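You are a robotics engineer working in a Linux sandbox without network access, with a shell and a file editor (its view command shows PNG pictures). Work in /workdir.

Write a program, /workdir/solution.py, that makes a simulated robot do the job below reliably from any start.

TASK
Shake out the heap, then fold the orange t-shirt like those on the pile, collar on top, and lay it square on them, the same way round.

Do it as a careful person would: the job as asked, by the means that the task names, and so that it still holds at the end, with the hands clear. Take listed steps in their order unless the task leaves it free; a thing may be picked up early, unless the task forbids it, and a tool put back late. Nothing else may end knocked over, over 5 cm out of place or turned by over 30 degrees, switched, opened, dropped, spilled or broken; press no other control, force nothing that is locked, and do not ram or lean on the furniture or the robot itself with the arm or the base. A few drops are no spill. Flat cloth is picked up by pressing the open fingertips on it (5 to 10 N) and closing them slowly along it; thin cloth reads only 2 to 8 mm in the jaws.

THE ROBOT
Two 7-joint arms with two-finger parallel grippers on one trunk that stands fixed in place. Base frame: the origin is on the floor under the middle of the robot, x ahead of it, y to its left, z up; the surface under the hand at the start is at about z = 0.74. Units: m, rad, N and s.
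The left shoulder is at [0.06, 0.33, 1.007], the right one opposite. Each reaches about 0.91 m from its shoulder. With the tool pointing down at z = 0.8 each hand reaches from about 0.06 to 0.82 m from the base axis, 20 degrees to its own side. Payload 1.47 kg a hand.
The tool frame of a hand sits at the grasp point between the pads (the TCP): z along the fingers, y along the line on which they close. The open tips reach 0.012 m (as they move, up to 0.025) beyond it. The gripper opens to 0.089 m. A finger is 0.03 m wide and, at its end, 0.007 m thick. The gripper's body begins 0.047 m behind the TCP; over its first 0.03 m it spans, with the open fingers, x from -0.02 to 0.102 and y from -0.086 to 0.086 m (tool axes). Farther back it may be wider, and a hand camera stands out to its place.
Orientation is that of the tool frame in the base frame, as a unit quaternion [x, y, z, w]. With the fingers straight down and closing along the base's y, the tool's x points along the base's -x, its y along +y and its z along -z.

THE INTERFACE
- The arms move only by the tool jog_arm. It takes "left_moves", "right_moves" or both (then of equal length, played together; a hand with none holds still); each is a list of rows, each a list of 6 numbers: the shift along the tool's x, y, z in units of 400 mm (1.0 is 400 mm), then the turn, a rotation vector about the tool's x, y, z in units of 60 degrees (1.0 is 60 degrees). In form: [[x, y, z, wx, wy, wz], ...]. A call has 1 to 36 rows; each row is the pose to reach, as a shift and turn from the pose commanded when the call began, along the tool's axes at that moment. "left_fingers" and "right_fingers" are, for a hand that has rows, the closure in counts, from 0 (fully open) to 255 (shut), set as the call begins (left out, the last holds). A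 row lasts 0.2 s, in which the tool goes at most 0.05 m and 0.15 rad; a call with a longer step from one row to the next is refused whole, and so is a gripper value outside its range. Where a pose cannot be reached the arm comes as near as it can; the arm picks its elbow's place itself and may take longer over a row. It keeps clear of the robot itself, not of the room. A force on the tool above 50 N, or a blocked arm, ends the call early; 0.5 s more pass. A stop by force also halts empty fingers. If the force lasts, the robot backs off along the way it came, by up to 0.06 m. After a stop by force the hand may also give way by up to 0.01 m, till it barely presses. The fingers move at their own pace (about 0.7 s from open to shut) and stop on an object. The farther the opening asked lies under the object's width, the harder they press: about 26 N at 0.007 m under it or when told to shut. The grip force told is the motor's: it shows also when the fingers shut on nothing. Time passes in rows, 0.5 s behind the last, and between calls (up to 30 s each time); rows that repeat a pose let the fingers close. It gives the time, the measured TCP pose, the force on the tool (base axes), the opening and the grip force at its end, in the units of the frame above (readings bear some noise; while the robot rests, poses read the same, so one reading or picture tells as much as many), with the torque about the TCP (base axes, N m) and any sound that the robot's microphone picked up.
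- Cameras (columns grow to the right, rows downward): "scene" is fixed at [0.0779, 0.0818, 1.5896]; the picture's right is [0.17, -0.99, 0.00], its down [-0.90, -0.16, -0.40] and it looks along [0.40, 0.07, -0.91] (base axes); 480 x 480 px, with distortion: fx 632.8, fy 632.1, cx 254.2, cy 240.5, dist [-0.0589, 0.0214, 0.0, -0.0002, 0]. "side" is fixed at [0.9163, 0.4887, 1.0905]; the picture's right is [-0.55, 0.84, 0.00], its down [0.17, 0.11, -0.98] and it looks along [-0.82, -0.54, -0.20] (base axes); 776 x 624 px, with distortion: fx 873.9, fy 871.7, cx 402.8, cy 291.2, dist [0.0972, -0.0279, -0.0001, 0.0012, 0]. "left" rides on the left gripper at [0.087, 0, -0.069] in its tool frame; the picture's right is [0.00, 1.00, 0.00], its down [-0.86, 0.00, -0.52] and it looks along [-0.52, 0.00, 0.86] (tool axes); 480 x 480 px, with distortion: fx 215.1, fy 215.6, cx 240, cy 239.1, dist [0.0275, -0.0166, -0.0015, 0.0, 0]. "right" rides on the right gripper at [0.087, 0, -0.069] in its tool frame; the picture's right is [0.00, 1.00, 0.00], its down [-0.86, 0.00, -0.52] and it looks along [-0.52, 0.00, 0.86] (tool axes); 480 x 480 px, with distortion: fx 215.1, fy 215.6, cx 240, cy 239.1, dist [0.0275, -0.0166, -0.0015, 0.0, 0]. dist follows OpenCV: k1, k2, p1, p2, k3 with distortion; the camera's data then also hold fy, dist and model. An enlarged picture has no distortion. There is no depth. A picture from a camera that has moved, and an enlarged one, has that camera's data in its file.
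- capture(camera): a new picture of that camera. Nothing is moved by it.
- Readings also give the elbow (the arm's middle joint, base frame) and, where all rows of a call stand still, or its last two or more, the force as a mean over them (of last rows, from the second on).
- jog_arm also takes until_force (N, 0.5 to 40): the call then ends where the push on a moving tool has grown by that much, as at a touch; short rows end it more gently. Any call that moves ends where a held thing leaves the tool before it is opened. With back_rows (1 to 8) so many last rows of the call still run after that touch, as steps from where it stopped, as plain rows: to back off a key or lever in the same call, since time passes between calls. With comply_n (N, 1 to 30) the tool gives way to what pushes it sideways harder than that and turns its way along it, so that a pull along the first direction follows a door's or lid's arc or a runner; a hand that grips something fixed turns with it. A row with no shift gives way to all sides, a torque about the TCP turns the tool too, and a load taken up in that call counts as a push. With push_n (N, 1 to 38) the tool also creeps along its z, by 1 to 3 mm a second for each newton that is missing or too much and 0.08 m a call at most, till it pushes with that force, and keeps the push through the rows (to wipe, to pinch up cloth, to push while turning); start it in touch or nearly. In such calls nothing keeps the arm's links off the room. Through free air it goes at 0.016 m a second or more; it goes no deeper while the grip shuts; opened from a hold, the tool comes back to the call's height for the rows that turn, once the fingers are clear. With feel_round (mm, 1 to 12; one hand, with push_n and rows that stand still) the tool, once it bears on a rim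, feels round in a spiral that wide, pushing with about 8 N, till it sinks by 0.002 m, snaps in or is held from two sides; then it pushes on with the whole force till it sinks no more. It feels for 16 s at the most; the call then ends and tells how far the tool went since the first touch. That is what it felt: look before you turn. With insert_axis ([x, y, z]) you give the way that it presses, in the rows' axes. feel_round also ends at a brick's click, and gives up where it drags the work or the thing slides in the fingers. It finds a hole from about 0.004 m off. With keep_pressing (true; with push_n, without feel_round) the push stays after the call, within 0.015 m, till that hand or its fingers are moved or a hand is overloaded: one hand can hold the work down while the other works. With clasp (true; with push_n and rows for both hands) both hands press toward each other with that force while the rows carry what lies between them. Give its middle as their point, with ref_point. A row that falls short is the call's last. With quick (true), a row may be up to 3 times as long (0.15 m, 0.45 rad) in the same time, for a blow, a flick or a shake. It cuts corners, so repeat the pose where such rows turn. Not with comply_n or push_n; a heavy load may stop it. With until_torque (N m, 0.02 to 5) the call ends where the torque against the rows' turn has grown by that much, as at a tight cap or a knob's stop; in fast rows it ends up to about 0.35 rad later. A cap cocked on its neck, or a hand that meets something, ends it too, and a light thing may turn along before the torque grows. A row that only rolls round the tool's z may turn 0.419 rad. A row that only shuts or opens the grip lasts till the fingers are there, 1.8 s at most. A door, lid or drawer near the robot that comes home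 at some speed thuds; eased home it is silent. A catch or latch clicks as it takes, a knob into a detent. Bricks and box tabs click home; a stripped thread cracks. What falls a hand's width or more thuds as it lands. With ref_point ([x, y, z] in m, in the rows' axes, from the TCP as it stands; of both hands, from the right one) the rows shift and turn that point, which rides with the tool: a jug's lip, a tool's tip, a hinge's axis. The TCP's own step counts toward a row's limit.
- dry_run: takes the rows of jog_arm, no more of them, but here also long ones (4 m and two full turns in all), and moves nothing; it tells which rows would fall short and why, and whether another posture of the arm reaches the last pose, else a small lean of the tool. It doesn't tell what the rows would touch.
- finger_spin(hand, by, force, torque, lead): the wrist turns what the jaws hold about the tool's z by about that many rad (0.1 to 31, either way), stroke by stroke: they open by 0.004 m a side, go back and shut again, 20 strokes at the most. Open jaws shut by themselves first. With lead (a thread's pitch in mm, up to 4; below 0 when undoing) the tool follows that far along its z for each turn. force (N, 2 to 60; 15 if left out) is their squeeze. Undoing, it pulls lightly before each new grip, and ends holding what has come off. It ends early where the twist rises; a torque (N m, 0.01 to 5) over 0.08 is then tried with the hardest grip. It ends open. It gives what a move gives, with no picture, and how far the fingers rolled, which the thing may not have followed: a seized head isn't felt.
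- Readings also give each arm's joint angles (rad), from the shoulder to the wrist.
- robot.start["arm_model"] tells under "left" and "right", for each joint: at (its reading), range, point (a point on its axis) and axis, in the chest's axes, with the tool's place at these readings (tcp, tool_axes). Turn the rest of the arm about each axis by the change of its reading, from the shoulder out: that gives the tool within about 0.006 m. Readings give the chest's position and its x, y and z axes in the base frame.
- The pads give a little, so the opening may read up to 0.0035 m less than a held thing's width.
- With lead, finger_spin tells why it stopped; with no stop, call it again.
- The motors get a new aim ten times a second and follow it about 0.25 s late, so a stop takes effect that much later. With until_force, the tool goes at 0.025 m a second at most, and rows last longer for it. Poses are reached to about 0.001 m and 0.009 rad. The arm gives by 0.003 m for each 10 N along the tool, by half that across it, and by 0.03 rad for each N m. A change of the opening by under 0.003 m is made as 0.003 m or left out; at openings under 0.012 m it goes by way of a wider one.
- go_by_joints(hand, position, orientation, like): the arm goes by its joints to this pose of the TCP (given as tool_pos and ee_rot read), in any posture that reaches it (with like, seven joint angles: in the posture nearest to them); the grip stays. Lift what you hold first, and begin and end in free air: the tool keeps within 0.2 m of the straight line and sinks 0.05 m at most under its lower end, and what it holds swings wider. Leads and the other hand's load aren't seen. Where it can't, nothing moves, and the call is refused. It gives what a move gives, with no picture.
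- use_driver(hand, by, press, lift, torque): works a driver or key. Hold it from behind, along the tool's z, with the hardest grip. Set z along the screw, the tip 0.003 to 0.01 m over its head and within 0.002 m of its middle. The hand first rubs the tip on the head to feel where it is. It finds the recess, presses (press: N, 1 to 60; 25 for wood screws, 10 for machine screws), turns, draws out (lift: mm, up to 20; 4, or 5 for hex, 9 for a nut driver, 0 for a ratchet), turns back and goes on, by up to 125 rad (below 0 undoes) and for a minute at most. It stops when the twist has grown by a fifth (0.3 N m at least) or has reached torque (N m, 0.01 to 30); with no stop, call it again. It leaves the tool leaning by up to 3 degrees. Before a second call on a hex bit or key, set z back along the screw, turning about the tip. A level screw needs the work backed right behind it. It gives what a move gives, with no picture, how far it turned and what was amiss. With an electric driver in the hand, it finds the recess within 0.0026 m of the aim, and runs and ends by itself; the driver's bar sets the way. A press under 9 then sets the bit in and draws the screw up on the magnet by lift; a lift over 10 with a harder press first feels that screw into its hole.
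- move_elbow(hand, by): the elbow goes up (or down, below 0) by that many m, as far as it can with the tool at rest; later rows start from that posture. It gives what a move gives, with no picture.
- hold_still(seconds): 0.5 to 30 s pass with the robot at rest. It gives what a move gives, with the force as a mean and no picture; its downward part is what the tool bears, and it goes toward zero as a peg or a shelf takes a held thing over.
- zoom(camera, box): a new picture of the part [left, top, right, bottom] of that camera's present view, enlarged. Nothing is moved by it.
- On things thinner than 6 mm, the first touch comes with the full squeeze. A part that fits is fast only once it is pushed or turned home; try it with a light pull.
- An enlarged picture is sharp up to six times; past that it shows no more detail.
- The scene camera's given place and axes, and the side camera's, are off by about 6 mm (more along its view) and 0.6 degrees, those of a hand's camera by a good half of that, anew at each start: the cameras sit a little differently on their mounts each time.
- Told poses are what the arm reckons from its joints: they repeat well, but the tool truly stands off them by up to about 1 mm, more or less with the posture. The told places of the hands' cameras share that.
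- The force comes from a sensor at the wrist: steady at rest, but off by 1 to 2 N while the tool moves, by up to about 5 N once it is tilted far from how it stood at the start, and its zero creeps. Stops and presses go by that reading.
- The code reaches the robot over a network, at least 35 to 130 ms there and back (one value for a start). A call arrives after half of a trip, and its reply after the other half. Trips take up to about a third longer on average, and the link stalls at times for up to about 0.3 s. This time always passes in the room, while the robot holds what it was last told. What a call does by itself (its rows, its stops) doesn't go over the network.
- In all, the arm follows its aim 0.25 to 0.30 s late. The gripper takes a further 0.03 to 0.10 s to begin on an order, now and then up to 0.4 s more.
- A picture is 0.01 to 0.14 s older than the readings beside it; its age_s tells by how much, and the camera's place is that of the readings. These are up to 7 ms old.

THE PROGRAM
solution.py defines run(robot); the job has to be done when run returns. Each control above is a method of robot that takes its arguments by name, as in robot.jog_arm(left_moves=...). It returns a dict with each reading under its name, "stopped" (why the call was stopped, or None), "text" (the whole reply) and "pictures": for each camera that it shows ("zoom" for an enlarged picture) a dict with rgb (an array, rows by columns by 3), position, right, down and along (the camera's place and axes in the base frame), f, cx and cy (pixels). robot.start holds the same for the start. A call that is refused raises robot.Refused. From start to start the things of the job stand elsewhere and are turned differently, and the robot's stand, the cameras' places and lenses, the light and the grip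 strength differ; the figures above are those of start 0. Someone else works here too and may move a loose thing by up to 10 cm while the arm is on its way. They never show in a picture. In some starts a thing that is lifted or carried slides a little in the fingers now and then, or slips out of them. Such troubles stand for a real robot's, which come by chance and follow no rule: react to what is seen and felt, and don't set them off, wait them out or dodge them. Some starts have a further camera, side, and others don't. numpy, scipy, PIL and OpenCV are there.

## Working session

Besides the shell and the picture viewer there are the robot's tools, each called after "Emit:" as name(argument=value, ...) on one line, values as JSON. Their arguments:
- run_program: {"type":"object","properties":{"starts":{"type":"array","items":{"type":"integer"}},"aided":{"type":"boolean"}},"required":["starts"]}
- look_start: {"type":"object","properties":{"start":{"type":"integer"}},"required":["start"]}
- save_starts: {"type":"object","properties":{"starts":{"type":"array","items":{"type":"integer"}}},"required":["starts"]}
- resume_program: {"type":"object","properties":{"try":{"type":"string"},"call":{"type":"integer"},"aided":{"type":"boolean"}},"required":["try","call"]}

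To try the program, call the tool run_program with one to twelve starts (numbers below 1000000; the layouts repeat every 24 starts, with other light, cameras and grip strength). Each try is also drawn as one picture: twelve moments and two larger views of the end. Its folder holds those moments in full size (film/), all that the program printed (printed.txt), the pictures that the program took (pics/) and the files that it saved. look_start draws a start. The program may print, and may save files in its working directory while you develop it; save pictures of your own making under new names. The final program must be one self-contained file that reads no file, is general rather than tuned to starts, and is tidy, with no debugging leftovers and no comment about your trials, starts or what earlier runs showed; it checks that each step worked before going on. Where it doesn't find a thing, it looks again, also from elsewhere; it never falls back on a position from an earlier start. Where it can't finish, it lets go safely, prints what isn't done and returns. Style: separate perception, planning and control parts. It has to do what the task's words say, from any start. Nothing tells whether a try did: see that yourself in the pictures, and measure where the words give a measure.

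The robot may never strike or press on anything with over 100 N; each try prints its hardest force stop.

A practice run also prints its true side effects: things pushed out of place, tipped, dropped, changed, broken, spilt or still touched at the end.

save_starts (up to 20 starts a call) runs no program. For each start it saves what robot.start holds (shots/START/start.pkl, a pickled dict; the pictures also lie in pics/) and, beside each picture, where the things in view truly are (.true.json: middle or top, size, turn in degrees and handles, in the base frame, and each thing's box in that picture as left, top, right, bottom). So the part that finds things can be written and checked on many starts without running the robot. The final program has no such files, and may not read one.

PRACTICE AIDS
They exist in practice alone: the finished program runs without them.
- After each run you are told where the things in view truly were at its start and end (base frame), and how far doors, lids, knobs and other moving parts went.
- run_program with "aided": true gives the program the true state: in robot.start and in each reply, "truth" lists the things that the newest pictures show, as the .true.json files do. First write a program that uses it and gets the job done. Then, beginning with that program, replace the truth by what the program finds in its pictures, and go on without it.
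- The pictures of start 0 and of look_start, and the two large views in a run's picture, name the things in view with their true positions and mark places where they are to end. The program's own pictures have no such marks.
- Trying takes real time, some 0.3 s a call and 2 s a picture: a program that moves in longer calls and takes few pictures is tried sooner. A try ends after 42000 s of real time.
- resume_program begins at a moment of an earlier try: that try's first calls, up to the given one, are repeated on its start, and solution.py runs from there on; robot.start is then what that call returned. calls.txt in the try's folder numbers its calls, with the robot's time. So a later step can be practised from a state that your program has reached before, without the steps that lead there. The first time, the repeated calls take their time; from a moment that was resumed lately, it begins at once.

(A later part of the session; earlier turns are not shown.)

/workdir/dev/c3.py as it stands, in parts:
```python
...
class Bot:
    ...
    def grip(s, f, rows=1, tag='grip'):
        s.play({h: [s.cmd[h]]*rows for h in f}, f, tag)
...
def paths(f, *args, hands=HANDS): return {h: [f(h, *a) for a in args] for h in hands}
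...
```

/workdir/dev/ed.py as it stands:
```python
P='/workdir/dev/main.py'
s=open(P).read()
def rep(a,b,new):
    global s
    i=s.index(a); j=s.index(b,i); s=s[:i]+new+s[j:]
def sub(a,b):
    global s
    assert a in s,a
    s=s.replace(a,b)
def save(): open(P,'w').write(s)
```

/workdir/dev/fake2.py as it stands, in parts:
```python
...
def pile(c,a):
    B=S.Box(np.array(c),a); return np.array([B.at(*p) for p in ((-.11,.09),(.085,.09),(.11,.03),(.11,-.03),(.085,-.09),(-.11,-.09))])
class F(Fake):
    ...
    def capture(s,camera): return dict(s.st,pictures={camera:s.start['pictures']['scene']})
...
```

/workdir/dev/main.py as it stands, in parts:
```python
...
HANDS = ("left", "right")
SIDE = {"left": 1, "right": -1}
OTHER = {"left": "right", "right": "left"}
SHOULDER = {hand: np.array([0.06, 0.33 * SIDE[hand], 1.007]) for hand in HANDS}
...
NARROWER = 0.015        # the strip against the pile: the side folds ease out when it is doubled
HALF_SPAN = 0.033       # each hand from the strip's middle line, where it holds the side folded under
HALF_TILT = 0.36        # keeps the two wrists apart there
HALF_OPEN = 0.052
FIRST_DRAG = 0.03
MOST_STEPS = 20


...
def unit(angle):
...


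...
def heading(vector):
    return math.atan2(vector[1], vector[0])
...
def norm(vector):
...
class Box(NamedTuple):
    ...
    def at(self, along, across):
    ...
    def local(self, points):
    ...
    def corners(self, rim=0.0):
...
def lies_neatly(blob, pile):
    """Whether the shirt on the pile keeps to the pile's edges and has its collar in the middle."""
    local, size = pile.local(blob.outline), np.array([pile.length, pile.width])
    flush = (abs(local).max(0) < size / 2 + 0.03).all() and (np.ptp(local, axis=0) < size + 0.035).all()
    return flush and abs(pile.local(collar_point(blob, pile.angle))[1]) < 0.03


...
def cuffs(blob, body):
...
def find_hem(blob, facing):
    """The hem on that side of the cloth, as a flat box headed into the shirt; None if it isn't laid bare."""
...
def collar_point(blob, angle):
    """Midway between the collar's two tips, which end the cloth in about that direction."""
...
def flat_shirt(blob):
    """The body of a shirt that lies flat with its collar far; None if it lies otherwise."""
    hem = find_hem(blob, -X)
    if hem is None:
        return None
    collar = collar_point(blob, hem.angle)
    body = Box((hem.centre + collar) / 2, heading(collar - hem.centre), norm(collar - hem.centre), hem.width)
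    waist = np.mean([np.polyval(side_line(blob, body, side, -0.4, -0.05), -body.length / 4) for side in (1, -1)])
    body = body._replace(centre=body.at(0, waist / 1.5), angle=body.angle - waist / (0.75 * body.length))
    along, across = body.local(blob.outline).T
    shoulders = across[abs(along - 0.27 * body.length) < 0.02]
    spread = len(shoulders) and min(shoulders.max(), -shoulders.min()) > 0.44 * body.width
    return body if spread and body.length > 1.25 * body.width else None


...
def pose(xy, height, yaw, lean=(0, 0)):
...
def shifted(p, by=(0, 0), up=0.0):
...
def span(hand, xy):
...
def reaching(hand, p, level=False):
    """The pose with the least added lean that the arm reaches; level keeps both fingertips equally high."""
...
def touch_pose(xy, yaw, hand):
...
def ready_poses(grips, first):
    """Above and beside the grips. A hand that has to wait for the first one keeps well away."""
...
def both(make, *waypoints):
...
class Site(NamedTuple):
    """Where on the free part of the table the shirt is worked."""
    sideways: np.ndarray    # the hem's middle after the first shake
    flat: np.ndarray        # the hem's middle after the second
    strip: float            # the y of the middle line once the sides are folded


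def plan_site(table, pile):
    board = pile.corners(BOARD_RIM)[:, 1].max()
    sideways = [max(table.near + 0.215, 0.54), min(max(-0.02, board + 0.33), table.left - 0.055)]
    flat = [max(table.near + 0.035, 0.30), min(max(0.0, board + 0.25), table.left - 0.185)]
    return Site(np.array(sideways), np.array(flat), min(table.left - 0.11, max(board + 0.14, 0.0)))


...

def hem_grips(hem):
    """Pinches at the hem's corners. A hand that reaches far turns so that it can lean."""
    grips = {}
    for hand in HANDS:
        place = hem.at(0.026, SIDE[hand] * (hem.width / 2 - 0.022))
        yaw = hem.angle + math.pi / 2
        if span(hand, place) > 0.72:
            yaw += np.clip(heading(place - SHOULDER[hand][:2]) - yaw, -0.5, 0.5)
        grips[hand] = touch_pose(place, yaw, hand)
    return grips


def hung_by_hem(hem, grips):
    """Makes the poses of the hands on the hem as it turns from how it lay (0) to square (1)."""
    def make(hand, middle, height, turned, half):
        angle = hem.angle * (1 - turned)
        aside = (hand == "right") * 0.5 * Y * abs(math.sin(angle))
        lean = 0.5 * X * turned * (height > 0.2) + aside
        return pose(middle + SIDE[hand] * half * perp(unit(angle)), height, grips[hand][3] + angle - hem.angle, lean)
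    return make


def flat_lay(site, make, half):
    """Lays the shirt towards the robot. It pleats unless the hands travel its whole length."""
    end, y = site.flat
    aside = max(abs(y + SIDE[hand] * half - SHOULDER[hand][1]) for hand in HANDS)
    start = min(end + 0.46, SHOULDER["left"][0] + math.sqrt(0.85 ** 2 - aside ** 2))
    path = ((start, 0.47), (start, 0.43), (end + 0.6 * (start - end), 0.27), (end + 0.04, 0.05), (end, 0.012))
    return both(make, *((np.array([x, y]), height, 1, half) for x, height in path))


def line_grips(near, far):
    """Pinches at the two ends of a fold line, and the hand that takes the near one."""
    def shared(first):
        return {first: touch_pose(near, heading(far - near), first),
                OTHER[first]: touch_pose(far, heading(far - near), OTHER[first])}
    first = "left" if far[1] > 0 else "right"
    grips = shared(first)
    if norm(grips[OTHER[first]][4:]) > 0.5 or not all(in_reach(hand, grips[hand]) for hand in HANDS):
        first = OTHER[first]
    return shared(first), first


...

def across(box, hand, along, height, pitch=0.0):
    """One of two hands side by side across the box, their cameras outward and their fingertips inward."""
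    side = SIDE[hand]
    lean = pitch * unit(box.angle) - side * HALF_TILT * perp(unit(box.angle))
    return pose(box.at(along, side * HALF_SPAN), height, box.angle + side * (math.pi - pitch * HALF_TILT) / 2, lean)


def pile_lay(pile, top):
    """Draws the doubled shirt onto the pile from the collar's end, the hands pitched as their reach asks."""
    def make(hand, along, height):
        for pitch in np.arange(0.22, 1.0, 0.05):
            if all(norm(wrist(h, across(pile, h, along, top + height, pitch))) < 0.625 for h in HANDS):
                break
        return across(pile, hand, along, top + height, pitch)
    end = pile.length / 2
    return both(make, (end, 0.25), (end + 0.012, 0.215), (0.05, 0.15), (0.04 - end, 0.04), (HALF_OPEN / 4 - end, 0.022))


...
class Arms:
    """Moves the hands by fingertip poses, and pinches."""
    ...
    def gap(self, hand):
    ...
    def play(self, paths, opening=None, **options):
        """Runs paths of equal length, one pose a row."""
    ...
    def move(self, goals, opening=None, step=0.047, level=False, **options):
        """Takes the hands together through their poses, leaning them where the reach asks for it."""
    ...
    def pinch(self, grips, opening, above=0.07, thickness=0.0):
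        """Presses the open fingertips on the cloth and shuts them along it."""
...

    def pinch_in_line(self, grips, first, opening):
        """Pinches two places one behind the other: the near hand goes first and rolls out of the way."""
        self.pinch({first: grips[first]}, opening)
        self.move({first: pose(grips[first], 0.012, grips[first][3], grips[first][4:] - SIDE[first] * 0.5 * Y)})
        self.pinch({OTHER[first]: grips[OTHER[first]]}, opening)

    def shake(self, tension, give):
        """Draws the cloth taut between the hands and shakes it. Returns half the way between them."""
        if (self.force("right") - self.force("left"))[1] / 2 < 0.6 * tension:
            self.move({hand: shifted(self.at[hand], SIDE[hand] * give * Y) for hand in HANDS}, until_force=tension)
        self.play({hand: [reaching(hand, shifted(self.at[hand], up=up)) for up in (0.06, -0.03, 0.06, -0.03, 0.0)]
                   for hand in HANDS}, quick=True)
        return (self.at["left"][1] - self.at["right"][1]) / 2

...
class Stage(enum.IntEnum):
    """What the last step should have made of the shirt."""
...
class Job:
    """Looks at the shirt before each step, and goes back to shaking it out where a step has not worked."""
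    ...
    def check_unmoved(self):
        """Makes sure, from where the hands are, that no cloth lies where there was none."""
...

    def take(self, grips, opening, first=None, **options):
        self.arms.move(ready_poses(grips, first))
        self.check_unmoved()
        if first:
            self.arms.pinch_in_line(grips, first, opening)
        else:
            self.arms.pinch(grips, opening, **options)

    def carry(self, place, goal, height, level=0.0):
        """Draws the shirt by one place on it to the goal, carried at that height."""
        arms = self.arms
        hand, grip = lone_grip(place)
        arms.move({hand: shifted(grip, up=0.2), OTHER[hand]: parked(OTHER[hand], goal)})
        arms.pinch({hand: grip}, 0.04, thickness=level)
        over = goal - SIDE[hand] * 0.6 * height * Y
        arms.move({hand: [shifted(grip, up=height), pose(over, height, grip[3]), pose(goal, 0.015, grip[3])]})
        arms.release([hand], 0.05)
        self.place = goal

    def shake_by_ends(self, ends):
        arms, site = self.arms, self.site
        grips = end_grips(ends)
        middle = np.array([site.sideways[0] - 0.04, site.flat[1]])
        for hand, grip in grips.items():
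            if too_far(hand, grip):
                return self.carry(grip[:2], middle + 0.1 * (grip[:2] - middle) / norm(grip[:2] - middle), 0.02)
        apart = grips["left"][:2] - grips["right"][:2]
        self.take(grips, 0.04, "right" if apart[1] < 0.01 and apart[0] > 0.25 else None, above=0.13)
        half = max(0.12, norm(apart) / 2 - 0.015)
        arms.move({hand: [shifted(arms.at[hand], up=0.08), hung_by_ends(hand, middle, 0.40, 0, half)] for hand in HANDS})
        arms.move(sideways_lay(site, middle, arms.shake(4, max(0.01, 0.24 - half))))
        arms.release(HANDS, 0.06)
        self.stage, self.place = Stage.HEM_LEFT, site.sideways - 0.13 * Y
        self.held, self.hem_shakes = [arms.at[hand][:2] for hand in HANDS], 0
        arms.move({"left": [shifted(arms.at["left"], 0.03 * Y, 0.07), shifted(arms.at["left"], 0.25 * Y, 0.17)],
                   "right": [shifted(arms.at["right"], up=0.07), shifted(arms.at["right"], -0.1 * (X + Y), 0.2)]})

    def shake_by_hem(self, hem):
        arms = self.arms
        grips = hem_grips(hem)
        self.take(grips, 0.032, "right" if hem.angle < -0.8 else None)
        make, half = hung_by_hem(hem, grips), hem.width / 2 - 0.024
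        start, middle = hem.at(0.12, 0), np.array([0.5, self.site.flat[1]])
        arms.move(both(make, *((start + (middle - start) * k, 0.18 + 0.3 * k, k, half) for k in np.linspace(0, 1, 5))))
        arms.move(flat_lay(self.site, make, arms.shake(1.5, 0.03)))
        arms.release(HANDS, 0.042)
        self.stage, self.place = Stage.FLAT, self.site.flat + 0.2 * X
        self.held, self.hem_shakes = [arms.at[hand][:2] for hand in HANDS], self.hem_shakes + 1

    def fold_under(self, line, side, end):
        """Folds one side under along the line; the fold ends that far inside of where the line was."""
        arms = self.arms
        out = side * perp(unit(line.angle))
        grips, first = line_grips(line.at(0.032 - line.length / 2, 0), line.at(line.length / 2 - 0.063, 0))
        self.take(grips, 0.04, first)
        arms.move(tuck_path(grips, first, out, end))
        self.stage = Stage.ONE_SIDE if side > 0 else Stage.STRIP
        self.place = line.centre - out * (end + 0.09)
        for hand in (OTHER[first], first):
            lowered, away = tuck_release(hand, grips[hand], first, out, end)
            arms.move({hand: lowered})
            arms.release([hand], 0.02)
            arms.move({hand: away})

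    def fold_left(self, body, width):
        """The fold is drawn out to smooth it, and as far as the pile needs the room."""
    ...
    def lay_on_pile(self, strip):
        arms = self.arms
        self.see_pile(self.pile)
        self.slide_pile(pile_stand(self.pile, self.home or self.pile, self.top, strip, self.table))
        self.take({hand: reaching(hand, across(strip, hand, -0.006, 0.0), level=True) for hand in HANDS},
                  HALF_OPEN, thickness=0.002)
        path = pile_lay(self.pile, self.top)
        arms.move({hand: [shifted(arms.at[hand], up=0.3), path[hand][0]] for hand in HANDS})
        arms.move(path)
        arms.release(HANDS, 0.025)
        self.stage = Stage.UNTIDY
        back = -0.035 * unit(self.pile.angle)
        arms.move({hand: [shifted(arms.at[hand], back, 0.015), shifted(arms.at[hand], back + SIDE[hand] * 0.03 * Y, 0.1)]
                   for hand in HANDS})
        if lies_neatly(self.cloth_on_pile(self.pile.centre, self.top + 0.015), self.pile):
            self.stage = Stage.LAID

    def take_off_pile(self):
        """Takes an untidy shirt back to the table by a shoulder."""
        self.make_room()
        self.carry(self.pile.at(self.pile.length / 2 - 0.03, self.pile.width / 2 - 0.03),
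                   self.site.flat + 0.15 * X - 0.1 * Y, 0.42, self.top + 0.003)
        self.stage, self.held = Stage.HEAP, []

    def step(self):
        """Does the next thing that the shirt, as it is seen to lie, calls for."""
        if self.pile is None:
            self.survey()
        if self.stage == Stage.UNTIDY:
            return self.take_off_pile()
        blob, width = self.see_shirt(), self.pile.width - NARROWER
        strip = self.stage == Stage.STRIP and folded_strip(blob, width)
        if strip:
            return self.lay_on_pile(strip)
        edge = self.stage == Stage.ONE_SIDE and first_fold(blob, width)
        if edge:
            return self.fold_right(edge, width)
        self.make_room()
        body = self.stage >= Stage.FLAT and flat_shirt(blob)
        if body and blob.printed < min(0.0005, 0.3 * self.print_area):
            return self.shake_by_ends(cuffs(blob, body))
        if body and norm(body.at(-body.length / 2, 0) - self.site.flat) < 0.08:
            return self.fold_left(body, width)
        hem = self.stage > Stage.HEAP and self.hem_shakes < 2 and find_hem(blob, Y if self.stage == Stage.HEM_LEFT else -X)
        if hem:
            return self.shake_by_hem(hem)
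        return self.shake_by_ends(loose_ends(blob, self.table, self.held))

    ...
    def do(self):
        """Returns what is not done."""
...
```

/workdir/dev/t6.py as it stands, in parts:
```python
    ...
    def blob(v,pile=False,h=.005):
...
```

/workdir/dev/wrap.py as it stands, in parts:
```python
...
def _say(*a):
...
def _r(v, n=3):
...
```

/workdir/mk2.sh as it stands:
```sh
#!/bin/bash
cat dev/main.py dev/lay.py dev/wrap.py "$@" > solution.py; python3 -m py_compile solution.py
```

```bash
cd /workdir/dev && python3 - <<'E'
from ed import *
import ed
sub("FIRST_DRAG = 0.03\nMOST_STEPS = 20","FIRST_DRAG = 0.03\nSWING = 0.24            # how far the hands swing the hanging shirt out before they lay it\nMOST_STEPS = 30")
sub("""    return flush and abs(pile.local(collar_point(blob, pile.angle))[1]) < 0.03""","""    return flush and abs(pile.local(collar_point(blob, pile.angle))[1]) < 0.2 * pile.width""")
sub("body.length > 1.25 * body.width","body.length > 1.1 * body.width")
sub("""    flat: np.ndarray        # the hem's middle after the second
""","""    flat: np.ndarray        # the hem's middle after the second
    far: float              # the x at which the hands turn back to lay it there
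""")
sub("max(table.near + 0.215, 0.54)","max(table.near + 0.185, 0.54)")
sub("""    return Site(np.array(sideways), np.array(flat), min(""","""    far = min(flat[0] + 0.46, SHOULDER["left"][0] + math.sqrt(0.85 ** 2 - (0.19 + abs(flat[1])) ** 2))
    return Site(np.array(sideways), np.array(flat), far, min(""")
rep("def hem_grips","def hung_by_hem",'''def hem_grips(hem):
    """Pinches at the hem's corners. A hand that reaches far turns so that it can lean, and bears on its near edge."""
    grips = {}
    for hand in HANDS:
        place = hem.at(0.026, SIDE[hand] * (hem.width / 2 - 0.022))
        yaw = hem.angle + math.pi / 2
        if span(hand, place) > 0.72:
            yaw += np.clip(heading(place - SHOULDER[hand][:2]) - yaw, -0.5, 0.5)
        lean = touch_pose(place, yaw, hand)[4:]
        grips[hand] = touch_pose(place + 0.012 * lean / max(norm(lean), 0.15), yaw, hand)
    return grips


''')
sub("lean = 0.5 * X * turned * (height > 0.2) + aside","lean = X * turned * np.interp(height, (0.05, 0.27), (0, 0.5)) + aside")
rep("def flat_lay","def line_grips",'''def flat_lay(site, make, half):
    """Quick rows that swing the shirt out and draw it back along the table, which smooths it."""
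    end, y = site.flat
    out = [(site.far - SWING * part, 0.48) for part in (2 / 3, 1 / 3, 0)]
    back = zip(site.far + (end - site.far) * np.array([0, 0.08, 0.22, 0.38, 0.54, 0.68, 0.8, 0.9, 0.97, 1]),
               (0.42, 0.35, 0.28, 0.22, 0.165, 0.12, 0.08, 0.048, 0.025, 0.012))
    return both(make, *((np.array([x, y]), height, 1, half) for x, height in (*out, *back)))


''')
rep("    def pinch_in_line","    def shake(",'''    def grasp(self, grips, opening, layers, first, **options):
        """Pinches that many layers with both hands, and returns the grips; a hand that gets fewer tries
        nearer the edge. Where one grip lies behind the other, the first hand rolls out of the way."""
        grips, outward = dict(grips), unit(heading(grips["left"] - grips["right"]))
        for hands in ([first], [OTHER[first]]) if first else [HANDS]:
            self.pinch({hand: grips[hand] for hand in hands}, opening, **options)
            thin = [hand for hand in hands if self.gap(hand) < 0.0015 * layers - 0.0005]
            if thin:
                grips.update({hand: shifted(grips[hand], SIDE[hand] * 0.012 * outward) for hand in thin})
                self.holding -= set(thin)
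                self.play({hand: [self.at[hand]] for hand in thin}, opening)
                self.pinch({hand: grips[hand] for hand in thin}, opening, **options)
            if hands == [first]:
                self.move({first: pose(grips[first], 0.012, grips[first][3], grips[first][4:] - SIDE[first] * 0.5 * Y)})
        return grips

    def flick(self, paths):
        self.play({hand: [reaching(hand, p) for p in path] for hand, path in paths.items()}, quick=True)

''')
sub("""        self.play({hand: [reaching(hand, shifted(self.at[hand], up=up)) for up in (0.06, -0.03, 0.06, -0.03, 0.0)]
                   for hand in HANDS}, quick=True)
""","""        self.flick({hand: [shifted(self.at[hand], up=up) for up in (0.06, -0.03, 0.06, -0.03, 0.0)] for hand in HANDS})
""")
rep("    def take(self","    def carry",'''    def take(self, grips, opening, layers, first=None, **options):
        self.arms.move(ready_poses(grips, first))
        self.check_unmoved()
        return self.arms.grasp(grips, opening, layers, first, **options)

''')
sub("""self.take(grips, 0.04, "right" if""","""self.take(grips, 0.04, 1, "right" if""")
sub("""self.take(grips, 0.032, "right" if""","""self.take(grips, 0.032, 2, "right" if""")
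sub("np.array([0.5, self.site.flat[1]])","np.array([self.site.far - SWING, self.site.flat[1]])")
sub("arms.move(flat_lay(self.site, make, arms.shake(1.5, 0.03)))","arms.flick(flat_lay(self.site, make, arms.shake(1.5, 0.035)))")
sub("        self.take(grips, 0.04, first)\n","        grips = self.take(grips, 0.04, 2, first)\n")
sub("""        self.take({hand: reaching(hand, across(strip, hand, -0.006, 0.0), level=True) for hand in HANDS},
                  HALF_OPEN, thickness=0.002)
        path = pile_lay(self.pile, self.top)
""","""        grips = self.take({hand: reaching(hand, across(strip, hand, -0.006, 0.0), level=True) for hand in HANDS},
                          HALF_OPEN, 4, thickness=0.002)
        path = pile_lay(self.pile, self.top, {hand: abs(strip.local(grip[:2])[1]) for hand, grip in grips.items()})
""")
sub("def across(box, hand, along, height, pitch=0.0):","def across(box, hand, along, height, pitch=0.0, aside=None):")
sub("box.at(along, side * HALF_SPAN)","box.at(along, side * (aside or HALF_SPAN))")
sub("def pile_lay(pile, top):","def pile_lay(pile, top, aside):")
sub("        return across(pile, hand, along, top + height, pitch)\n","        return across(pile, hand, along, top + height, pitch, aside[hand])\n")
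sub("(0.04 - end, 0.04), (HALF_OPEN / 4 - end, 0.022))","(0.044 - end, 0.04), (0.017 - end, 0.022))")
sub("self.pile.at(self.pile.length / 2 - 0.03, self.pile.width / 2 - 0.03)","self.pile.at(self.pile.length / 2 - 0.015, 0.3 * self.pile.width)")
rep("        body = self.stage >= Stage.FLAT and flat_shirt(blob)","        if hem:",'''        body = self.stage >= Stage.FLAT and flat_shirt(blob)
        face_up, worn_out = blob.printed >= min(0.0005, 0.3 * self.print_area), self.hem_shakes >= 3
        in_place = body and norm(body.at(-body.length / 2, 0) - self.site.flat) < 0.08
        if in_place and face_up and body.length > (1.72 if worn_out else 1.83) * self.pile.length:
            return self.fold_left(body, width)
        if body and (worn_out or not face_up):
            return self.shake_by_ends(cuffs(blob, body))
        hem = self.stage > Stage.HEAP and not worn_out and find_hem(blob, Y if self.stage == Stage.HEM_LEFT else -X)
''')
save()
E
grep -n "first, \*\*options\|def across" main.py; cat fake.py | head -60
```

```text
529:def across(box, hand, along, height, pitch=0.0, aside=None):
742:    def grasp(self, grips, opening, layers, first, **options):
925:        return self.arms.grasp(grips, opening, layers, first, **options)
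"""kinematic stand-in for the robot: catches python errors and over-long rows"""
import sys,pickle,json,glob,numpy as np,math,os
from scipy.spatial.transform import Rotation as Rot
class Refused(Exception): pass
class Fake:
    Refused=Refused
    def __init__(s,n):
        s.n=n
        s.start=pickle.load(open(f'/workdir/shots/{n}/start.pkl','rb')); s.st=dict(s.start); s.st['text']=''
        T={}
        for f in glob.glob(f'/workdir/shots/{n}/pics/*.true.json'):
            for x in json.load(open(f))['things']: T[(x['name'],x['centre'][2])]=x
        sys.path.insert(0,'/workdir/dev'); from lay import LAY; l=LAY[n%24]
        if not any(k[0]=='pile board' for k in T): T['b']=dict(name='pile board',centre=[*l['pile'],.746],yaw=math.degrees(l['pyaw'])-90)
        s.start['truth']=s.st['truth']=list(T.values())
    def jog_arm(s,**k):
        n=0
        for h in ('left','right'):
            if h+'_moves' not in k: continue
            r=np.array(k[h+'_moves']); n=len(r); assert 1<=n<=36
            q=3 if k.get('quick') else 1
            d=np.linalg.norm(np.diff(np.vstack([np.zeros(3),r[:,:3]*.4]),axis=0),axis=1); assert d.max()<=.05*q,d
            Rs=Rot.from_rotvec(np.vstack([np.zeros(3),r[:,3:]*math.pi/3])); a=(Rs[:-1].inv()*Rs[1:]).magnitude(); assert a.max()<=max(.15*q,.419 if d.max()<1e-6 else 0),a
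            R=Rot.from_quat(s.st[h+'_ee_rot']); s.st[h+'_tool_pos']=(np.array(s.st[h+'_tool_pos'])+R.apply(r[-1,:3]*.4)).tolist(); s.st[h+'_ee_rot']=(R*Rs[-1]).as_quat().tolist()
            if h+'_fingers' in k: s.st[h+'_finger_gap']=max(.003,.089*(1-k[h+'_fingers']/255))
            s.st[h+'_force']=[0,0,6 if s.st[h+'_tool_pos'][2]<.775 else 0]
        s.st['t']+=n*.2+.6
        return dict(s.st)
    def go_by_joints(s,hand,position,orientation,like=None):
        s.st[hand+'_tool_pos']=position; s.st[hand+'_ee_rot']=orientation; return dict(s.st)
    def capture(s,camera): return dict(s.st,pictures=s.start['pictures'])
    def zoom(s,camera,box): d=dict(s.st); d['pictures']={'zoom':pickle.load(open(glob.glob(f'/workdir/runs/01[23]_start{s.n}')[0]+f'/w{camera}.pkl','rb'))[0]}; return d
    def __getattr__(s,n): return lambda **k: dict(s.st)
if __name__=='__main__':
    os.makedirs('/tmp/f',exist_ok=True); os.chdir('/tmp/f'); sys.path.insert(0,'/workdir'); import solution
    for n in sys.argv[1:]:
        open('log.txt','w'); f=Fake(int(n)); solution.run(f); print(n,'ok',round(f.st['t']),*[l.strip() for l in open('log.txt') if l.startswith(('push','travel','TROUBLE'))])
```

```bash
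cd /workdir && cat > dev/x22.py <<'E'
VARIANTS = {n: {} for n in range(24)}
_A = dict(HALF_SPAN=0.025, HALF_TILT=0.40, NARROWER=0.005)
_B = dict(HALF_SPAN=0.021, HALF_TILT=0.43, NARROWER=0.005)
_C = dict(HALF_SPAN=0.025, HALF_TILT=0.40, NARROWER=0.010)
for n, v, sw in ((1, _A, (.24, .15, .33, .24)), (6, _B, (.15, .33, .24)), (22, _A, (.33, .15, .24)), (11, _C, (.24, .33, .15)),
                 (15, _B, (.15, .24, .33)), (5, _A, (.33, .24, .15)), (19, _C, (.24,)), (16, _A, (.24, .15, .30)), (2, _B, (.30, .15, .24)),
                 (9, _A, (.15, .30, .24)), (20, _C, (.24, .30, .15)), (12, _B, (.15, .24, .30))):
    VARIANTS[n].update(v, SWINGS=list(sw), SWING=sw[0], MOST_STEPS=9 if n == 19 else 7, AGAIN=n in (16, 9, 5))
SWINGS, AGAIN = [0.24], False


def _measure(job):
    r = job.arms.robot
    r.n += 1
    out = r._r.capture(camera='scene')
    cv2.imwrite(f'lay{r.n:03d}_{int(SWING * 100)}.jpg', out['pictures']['scene']['rgb'][..., ::-1])
    for x in out.get('truth') or []:
        if x['name'] == 'orange t-shirt':
            _say('LAY swing', SWING, 'far', _r(job.site.far), 'flat', _r(job.site.flat), 'neck', _r(np.array(x['neck'][:2]) - job.site.flat), 'open', x['lies_open'],
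                 'top', x['top_z'], 'corners', [_r(np.array(q[:2]) - job.site.flat) for q in x['own_corners']])


_flat_lay, _flick = flat_lay, Arms.flick
_last = {}


def flat_lay(site, make, half):
    _last.update(site=site, make=make, half=half)
    return _flat_lay(site, make, half)


def _flick2(arms, paths):
    global SWING
    _flick(arms, paths)
    if len(paths['left']) < 8:
        return
    job = _last['job']
    _measure(job)
    site, make, half = _last['site'], _last['make'], _last['half']
    while len(SWINGS) > 1:
        SWINGS.pop(0)
        SWING = SWINGS[0]
        arms.move(both(make, (site.flat + 0.15 * X, 0.25, 1, half), (np.array([site.far - SWING, site.flat[1]]), 0.48, 1, half)))
        arms.shake(0.0 - 9, 0)
        _flick(arms, _flat_lay(site, make, half))
        _measure(job)


Arms.flick = _flick2
_fold_left = Job.fold_left


def _fold_left2(job, body, width):
    global AGAIN
    if AGAIN:
        AGAIN = False
        return job.shake_by_hem(find_hem(job.shirt, -X))
    return _fold_left(job, body, width)


Job.fold_left = _fold_left2


def EXPERIMENT(robot):
    _last['job'] = Job(robot)
    _say('UNDONE', _last['job'].do())
E
sed -i 's/s.st\[h+._finger_gap.\]=max(.003,/s.st[h+"_finger_gap"]=max(.003 if s.n%2 else .002,/' dev/fake.py
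./mk2.sh dev/x22.py && python3 dev/fake2.py 1 6 22 11 15 5 19 16 2 9 20 12; grep -c grasp /tmp/f/log.txt
```

```text
1 222 ok ['UNDONE []']
6 262 ok ['UNDONE []']
22 249 ok ['UNDONE []']
11 226 ok ['UNDONE []']
15 210 ok ['UNDONE []']
5 217 ok ['UNDONE []']
19 204 ok ['UNDONE []']
16 373 ok ['UNDONE []']
2 268 ok ['UNDONE []']
9 287 ok ['UNDONE []']
20 376 ok ['UNDONE []']
12 286 ok ['UNDONE []']
68
```

Emit:
run_program(starts=[49,54,70,59,63,53,163,64,50,57,68,60], aided=true)

```text
start 49: the program ran to its end; ended at 304 s after 202 calls; force stops 0; side effects: none; picture: runs/022_start49/film.png
truly, at the start (base frame, m): orange t-shirt middle [0.583, -0.126, 0.772], its own corners (two of the hem, then the upper outer ends) [[0.59, -0.205, 0.741], [0.579, -0.133, 0.741], [0.68, -0.074, 0.741], [0.507, -0.184, 0.741]], the middle of its top edge [0.603, -0.042, 0.745], 20% lying open
truly, at the end (base frame, m): orange t-shirt middle [0.683, -0.482, 0.808], its own corners (two of the hem, then the upper outer ends) [[0.782, -0.402, 0.795], [0.785, -0.51, 0.8], [0.745, -0.47, 0.809], [0.726, -0.506, 0.81]], the middle of its top edge [0.793, -0.464, 0.801], 27% lying open

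start 54: the program ran to its end; ended at 293 s after 190 calls; force stops 0; side effects: none; picture: runs/022_start54/film.png
truly, at the start (base frame, m): orange t-shirt middle [0.545, -0.043, 0.772], its own corners (two of the hem, then the upper outer ends) [[0.521, -0.118, 0.741], [0.54, -0.048, 0.741], [0.655, -0.033, 0.741], [0.454, -0.066, 0.741]], the middle of its top edge [0.597, 0.027, 0.745], 20% lying open
truly, at the end (base frame, m): orange t-shirt middle [0.562, -0.478, 0.813], its own corners (two of the hem, then the upper outer ends) [[0.636, -0.463, 0.818], [0.624, -0.506, 0.811], [0.61, -0.463, 0.825], [0.615, -0.489, 0.809]], the middle of its top edge [0.667, -0.498, 0.795], 26% lying open; folded orange t-shirt middle [0.582, -0.477, 0.783], turned -91.0 degrees; folded orange t-shirt middle [0.579, -0.48, 0.762], turned -92.0 degrees; pile board middle [0.575, -0.479, 0.746], turned -91.0 degrees

start 70: the program ran to its end; ended at 276 s after 181 calls; force stops 0; side effects: none; picture: runs/022_start70/film.png
truly, at the start (base frame, m): orange t-shirt middle [0.623, -0.131, 0.772], its own corners (two of the hem, then the upper outer ends) [[0.62, -0.21, 0.741], [0.619, -0.138, 0.741], [0.726, -0.092, 0.741], [0.541, -0.178, 0.741]], the middle of its top edge [0.654, -0.05, 0.745], 20% lying open
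truly, at the end (base frame, m): orange t-shirt middle [0.616, -0.503, 0.809], its own corners (two of the hem, then the upper outer ends) [[0.72, -0.453, 0.798], [0.702, -0.561, 0.803], [0.662, -0.493, 0.814], [0.641, -0.553, 0.811]], the middle of its top edge [0.726, -0.517, 0.795], 26% lying open; folded orange t-shirt middle [0.625, -0.502, 0.783], turned -97.0 degrees; folded orange t-shirt middle [0.622, -0.504, 0.762], turned -98.0 degrees; pile board middle [0.619, -0.503, 0.746], turned -98.0 degrees

start 59: the program ran to its end; ended at 287 s after 186 calls; force stops 0; side effects: none; picture: runs/022_start59/film.png
truly, at the start (base frame, m): orange t-shirt middle [0.598, 0.012, 0.772], its own corners (two of the hem, then the upper outer ends) [[0.6, -0.067, 0.741], [0.594, 0.005, 0.741], [0.698, 0.059, 0.741], [0.519, -0.04, 0.741]], the middle of its top edge [0.623, 0.095, 0.745], 20% lying open
truly, at the end (base frame, m): orange t-shirt middle [0.642, -0.463, 0.808], its own corners (two of the hem, then the upper outer ends) [[0.754, -0.444, 0.795], [0.727, -0.541, 0.804], [0.702, -0.435, 0.819], [0.675, -0.477, 0.81]], the middle of its top edge [0.752, -0.486, 0.795], 27% lying open; folded orange t-shirt middle [0.647, -0.466, 0.783], turned -105.0 degrees; folded orange t-shirt middle [0.643, -0.468, 0.762], turned -106.0 degrees; pile board middle [0.641, -0.467, 0.746], turned -106.0 degrees

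start 63: the program ran to its end; ended at 282 s after 184 calls; force stops 0; side effects: none; picture: runs/022_start63/film.png
truly, at the start (base frame, m): orange t-shirt middle [0.617, 0.073, 0.772], its own corners (two of the hem, then the upper outer ends) [[0.647, -0.001, 0.741], [0.616, 0.065, 0.741], [0.695, 0.151, 0.741], [0.562, -0.004, 0.741]], the middle of its top edge [0.612, 0.159, 0.745], 21% lying open
truly, at the end (base frame, m): orange t-shirt middle [0.613, -0.451, 0.809], its own corners (two of the hem, then the upper outer ends) [[0.67, -0.359, 0.802], [0.707, -0.461, 0.821], [0.654, -0.402, 0.815], [0.658, -0.426, 0.806]], the middle of its top edge [0.713, -0.407, 0.795], 27% lying open; folded orange t-shirt middle [0.621, -0.447, 0.783], turned -63.0 degrees; folded orange t-shirt middle [0.62, -0.451, 0.762], turned -64.0 degrees; pile board middle [0.617, -0.452, 0.746], turned -63.0 degrees

start 53: the program ran to its end; ended at 348 s after 230 calls; force stops 0; side effects: none; picture: runs/022_start53/film.png
truly, at the start (base frame, m): orange t-shirt middle [0.634, 0.09, 0.772], its own corners (two of the hem, then the upper outer ends) [[0.654, 0.013, 0.741], [0.632, 0.083, 0.741], [0.722, 0.157, 0.741], [0.569, 0.022, 0.741]], the middle of its top edge [0.641, 0.177, 0.745], 21% lying open
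truly, at the end (base frame, m): orange t-shirt middle [0.616, -0.442, 0.809], its own corners (two of the hem, then the upper outer ends) [[0.7, -0.383, 0.804], [0.722, -0.475, 0.801], [0.67, -0.412, 0.808], [0.642, -0.455, 0.806]], the middle of its top edge [0.726, -0.426, 0.799], 26% lying open; pile board middle [0.622, -0.442, 0.746], turned -80.0 degrees

start 163: the program ran to its end; ended at 282 s after 181 calls; force stops 0; side effects: none; picture: runs/022_start163/film.png
truly, at the start (base frame, m): orange t-shirt middle [0.601, 0.385, 0.772], its own corners (two of the hem, then the upper outer ends) [[0.622, 0.308, 0.741], [0.599, 0.378, 0.741], [0.688, 0.453, 0.741], [0.537, 0.316, 0.741]], the middle of its top edge [0.607, 0.472, 0.745], 20% lying open; folded orange t-shirt middle [0.622, -0.086, 0.783], turned -74.0 degrees; folded orange t-shirt middle [0.62, -0.09, 0.762], turned -75.0 degrees; pile board middle [0.617, -0.09, 0.746], turned -75.0 degrees
truly, at the end (base frame, m): orange t-shirt middle [0.613, -0.094, 0.808], its own corners (two of the hem, then the upper outer ends) [[0.705, -0.01, 0.806], [0.73, -0.115, 0.801], [0.633, -0.048, 0.818], [0.658, -0.101, 0.801]], the middle of its top edge [0.712, -0.054, 0.804], 26% lying open; folded orange t-shirt middle [0.618, -0.089, 0.783], turned -73.0 degrees; folded orange t-shirt middle [0.616, -0.093, 0.762], turned -75.0 degrees; pile board middle [0.614, -0.093, 0.746], turned -74.0 degrees

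start 64: the program ran to its end; ended at 297 s after 205 calls; force stops 0; side effects: none; picture: runs/022_start64/film.png
truly, at the start (base frame, m): orange t-shirt middle [0.475, 0.053, 0.772], its own corners (two of the hem, then the upper outer ends) [[0.483, -0.026, 0.741], [0.471, 0.046, 0.741], [0.571, 0.106, 0.741], [0.4, -0.006, 0.741]], the middle of its top edge [0.494, 0.137, 0.745], 21% lying open; folded orange t-shirt middle [0.497, -0.404, 0.783], turned -75.0 degrees; folded orange t-shirt middle [0.496, -0.408, 0.762], turned -76.0 degrees; pile board middle [0.493, -0.408, 0.746], turned -76.0 degrees
truly, at the end (base frame, m): orange t-shirt middle [0.488, -0.397, 0.808], its own corners (two of the hem, then the upper outer ends) [[0.569, -0.321, 0.803], [0.582, -0.429, 0.805], [0.527, -0.347, 0.817], [0.52, -0.429, 0.803]], the middle of its top edge [0.595, -0.358, 0.795], 27% lying open; folded orange t-shirt middle [0.498, -0.395, 0.783], turned -73.0 degrees; folded orange t-shirt middle [0.496, -0.399, 0.762], turned -75.0 degrees; pile board middle [0.493, -0.399, 0.746], turned -74.0 degrees

start 50: the program ran to its end; ended at 270 s after 186 calls; force stops 0; side effects: none; picture: runs/022_start50/film.png
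truly, at the start (base frame, m): orange t-shirt middle [0.481, -0.057, 0.772], its own corners (two of the hem, then the upper outer ends) [[0.48, -0.137, 0.741], [0.477, -0.064, 0.741], [0.583, -0.015, 0.741], [0.4, -0.107, 0.741]], the middle of its top edge [0.509, 0.025, 0.745], 21% lying open; folded orange t-shirt middle [0.553, -0.487, 0.783], turned -119.0 degrees; folded orange t-shirt middle [0.549, -0.488, 0.762], turned -120.0 degrees; pile board middle [0.547, -0.486, 0.746], turned -120.0 degrees
truly, at the end (base frame, m): orange t-shirt middle [0.538, -0.479, 0.809], its own corners (two of the hem, then the upper outer ends) [[0.652, -0.489, 0.801], [0.597, -0.538, 0.811], [0.575, -0.471, 0.81], [0.545, -0.528, 0.81]], the middle of its top edge [0.631, -0.538, 0.795], 27% lying open; folded orange t-shirt middle [0.55, -0.481, 0.783], turned -118.0 degrees; folded orange t-shirt middle [0.546, -0.483, 0.762], turned -119.0 degrees; pile board middle [0.544, -0.48, 0.746], turned -119.0 degrees

start 57: the program ran to its end; ended at 294 s after 203 calls; force stops 0; side effects: none; picture: runs/022_start57/film.png
truly, at the start (base frame, m): orange t-shirt middle [0.424, 0.049, 0.772], its own corners (two of the hem, then the upper outer ends) [[0.441, -0.028, 0.741], [0.422, 0.042, 0.741], [0.514, 0.113, 0.741], [0.357, -0.016, 0.741]], the middle of its top edge [0.434, 0.136, 0.745], 21% lying open
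truly, at the end (base frame, m): orange t-shirt middle [0.489, -0.478, 0.811], its own corners (two of the hem, then the upper outer ends) [[0.582, -0.445, 0.802], [0.588, -0.509, 0.803], [0.512, -0.478, 0.822], [0.523, -0.48, 0.801]], the middle of its top edge [0.595, -0.492, 0.797], 26% lying open; folded orange t-shirt middle [0.495, -0.477, 0.783], turned -91.0 degrees; folded orange t-shirt middle [0.492, -0.48, 0.762], turned -93.0 degrees; pile board middle [0.489, -0.479, 0.746], turned -92.0 degrees

start 68: the program ran to its end; ended at 286 s after 183 calls; force stops 0; side effects: none; picture: runs/022_start68/film.png
truly, at the start (base frame, m): orange t-shirt middle [0.396, -0.129, 0.772], its own corners (two of the hem, then the upper outer ends) [[0.385, -0.208, 0.741], [0.392, -0.135, 0.741], [0.503, -0.1, 0.741], [0.31, -0.168, 0.741]], the middle of its top edge [0.435, -0.052, 0.745], 20% lying open
truly, at the end (base frame, m): orange t-shirt middle [0.423, -0.582, 0.807], its own corners (two of the hem, then the upper outer ends) [[0.504, -0.511, 0.8], [0.527, -0.613, 0.798], [0.437, -0.536, 0.806], [0.473, -0.617, 0.804]], the middle of its top edge [0.53, -0.539, 0.795], 27% lying open; folded orange t-shirt middle [0.433, -0.58, 0.783], turned -72.0 degrees; pile board middle [0.429, -0.583, 0.746], turned -72.0 degrees

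start 60: the program ran to its end; ended at 287 s after 183 calls; force stops 0; side effects: none; picture: runs/022_start60/film.png
truly, at the start (base frame, m): orange t-shirt middle [0.547, -0.048, 0.772], its own corners (two of the hem, then the upper outer ends) [[0.539, -0.127, 0.741], [0.543, -0.054, 0.741], [0.652, -0.015, 0.741], [0.463, -0.09, 0.741]], the middle of its top edge [0.583, 0.031, 0.745], 20% lying open; folded orange t-shirt middle [0.524, -0.505, 0.783], turned -117.0 degrees; folded orange t-shirt middle [0.521, -0.507, 0.762], turned -118.0 degrees; pile board middle [0.518, -0.505, 0.746], turned -118.0 degrees
truly, at the end (base frame, m): orange t-shirt middle [0.517, -0.493, 0.809], its own corners (two of the hem, then the upper outer ends) [[0.633, -0.501, 0.8], [0.563, -0.562, 0.821], [0.58, -0.492, 0.82], [0.533, -0.55, 0.803]], the middle of its top edge [0.615, -0.546, 0.799], 27% lying open; folded orange t-shirt middle [0.525, -0.496, 0.783], turned -116.0 degrees; pile board middle [0.519, -0.496, 0.746], turned -117.0 degrees
```

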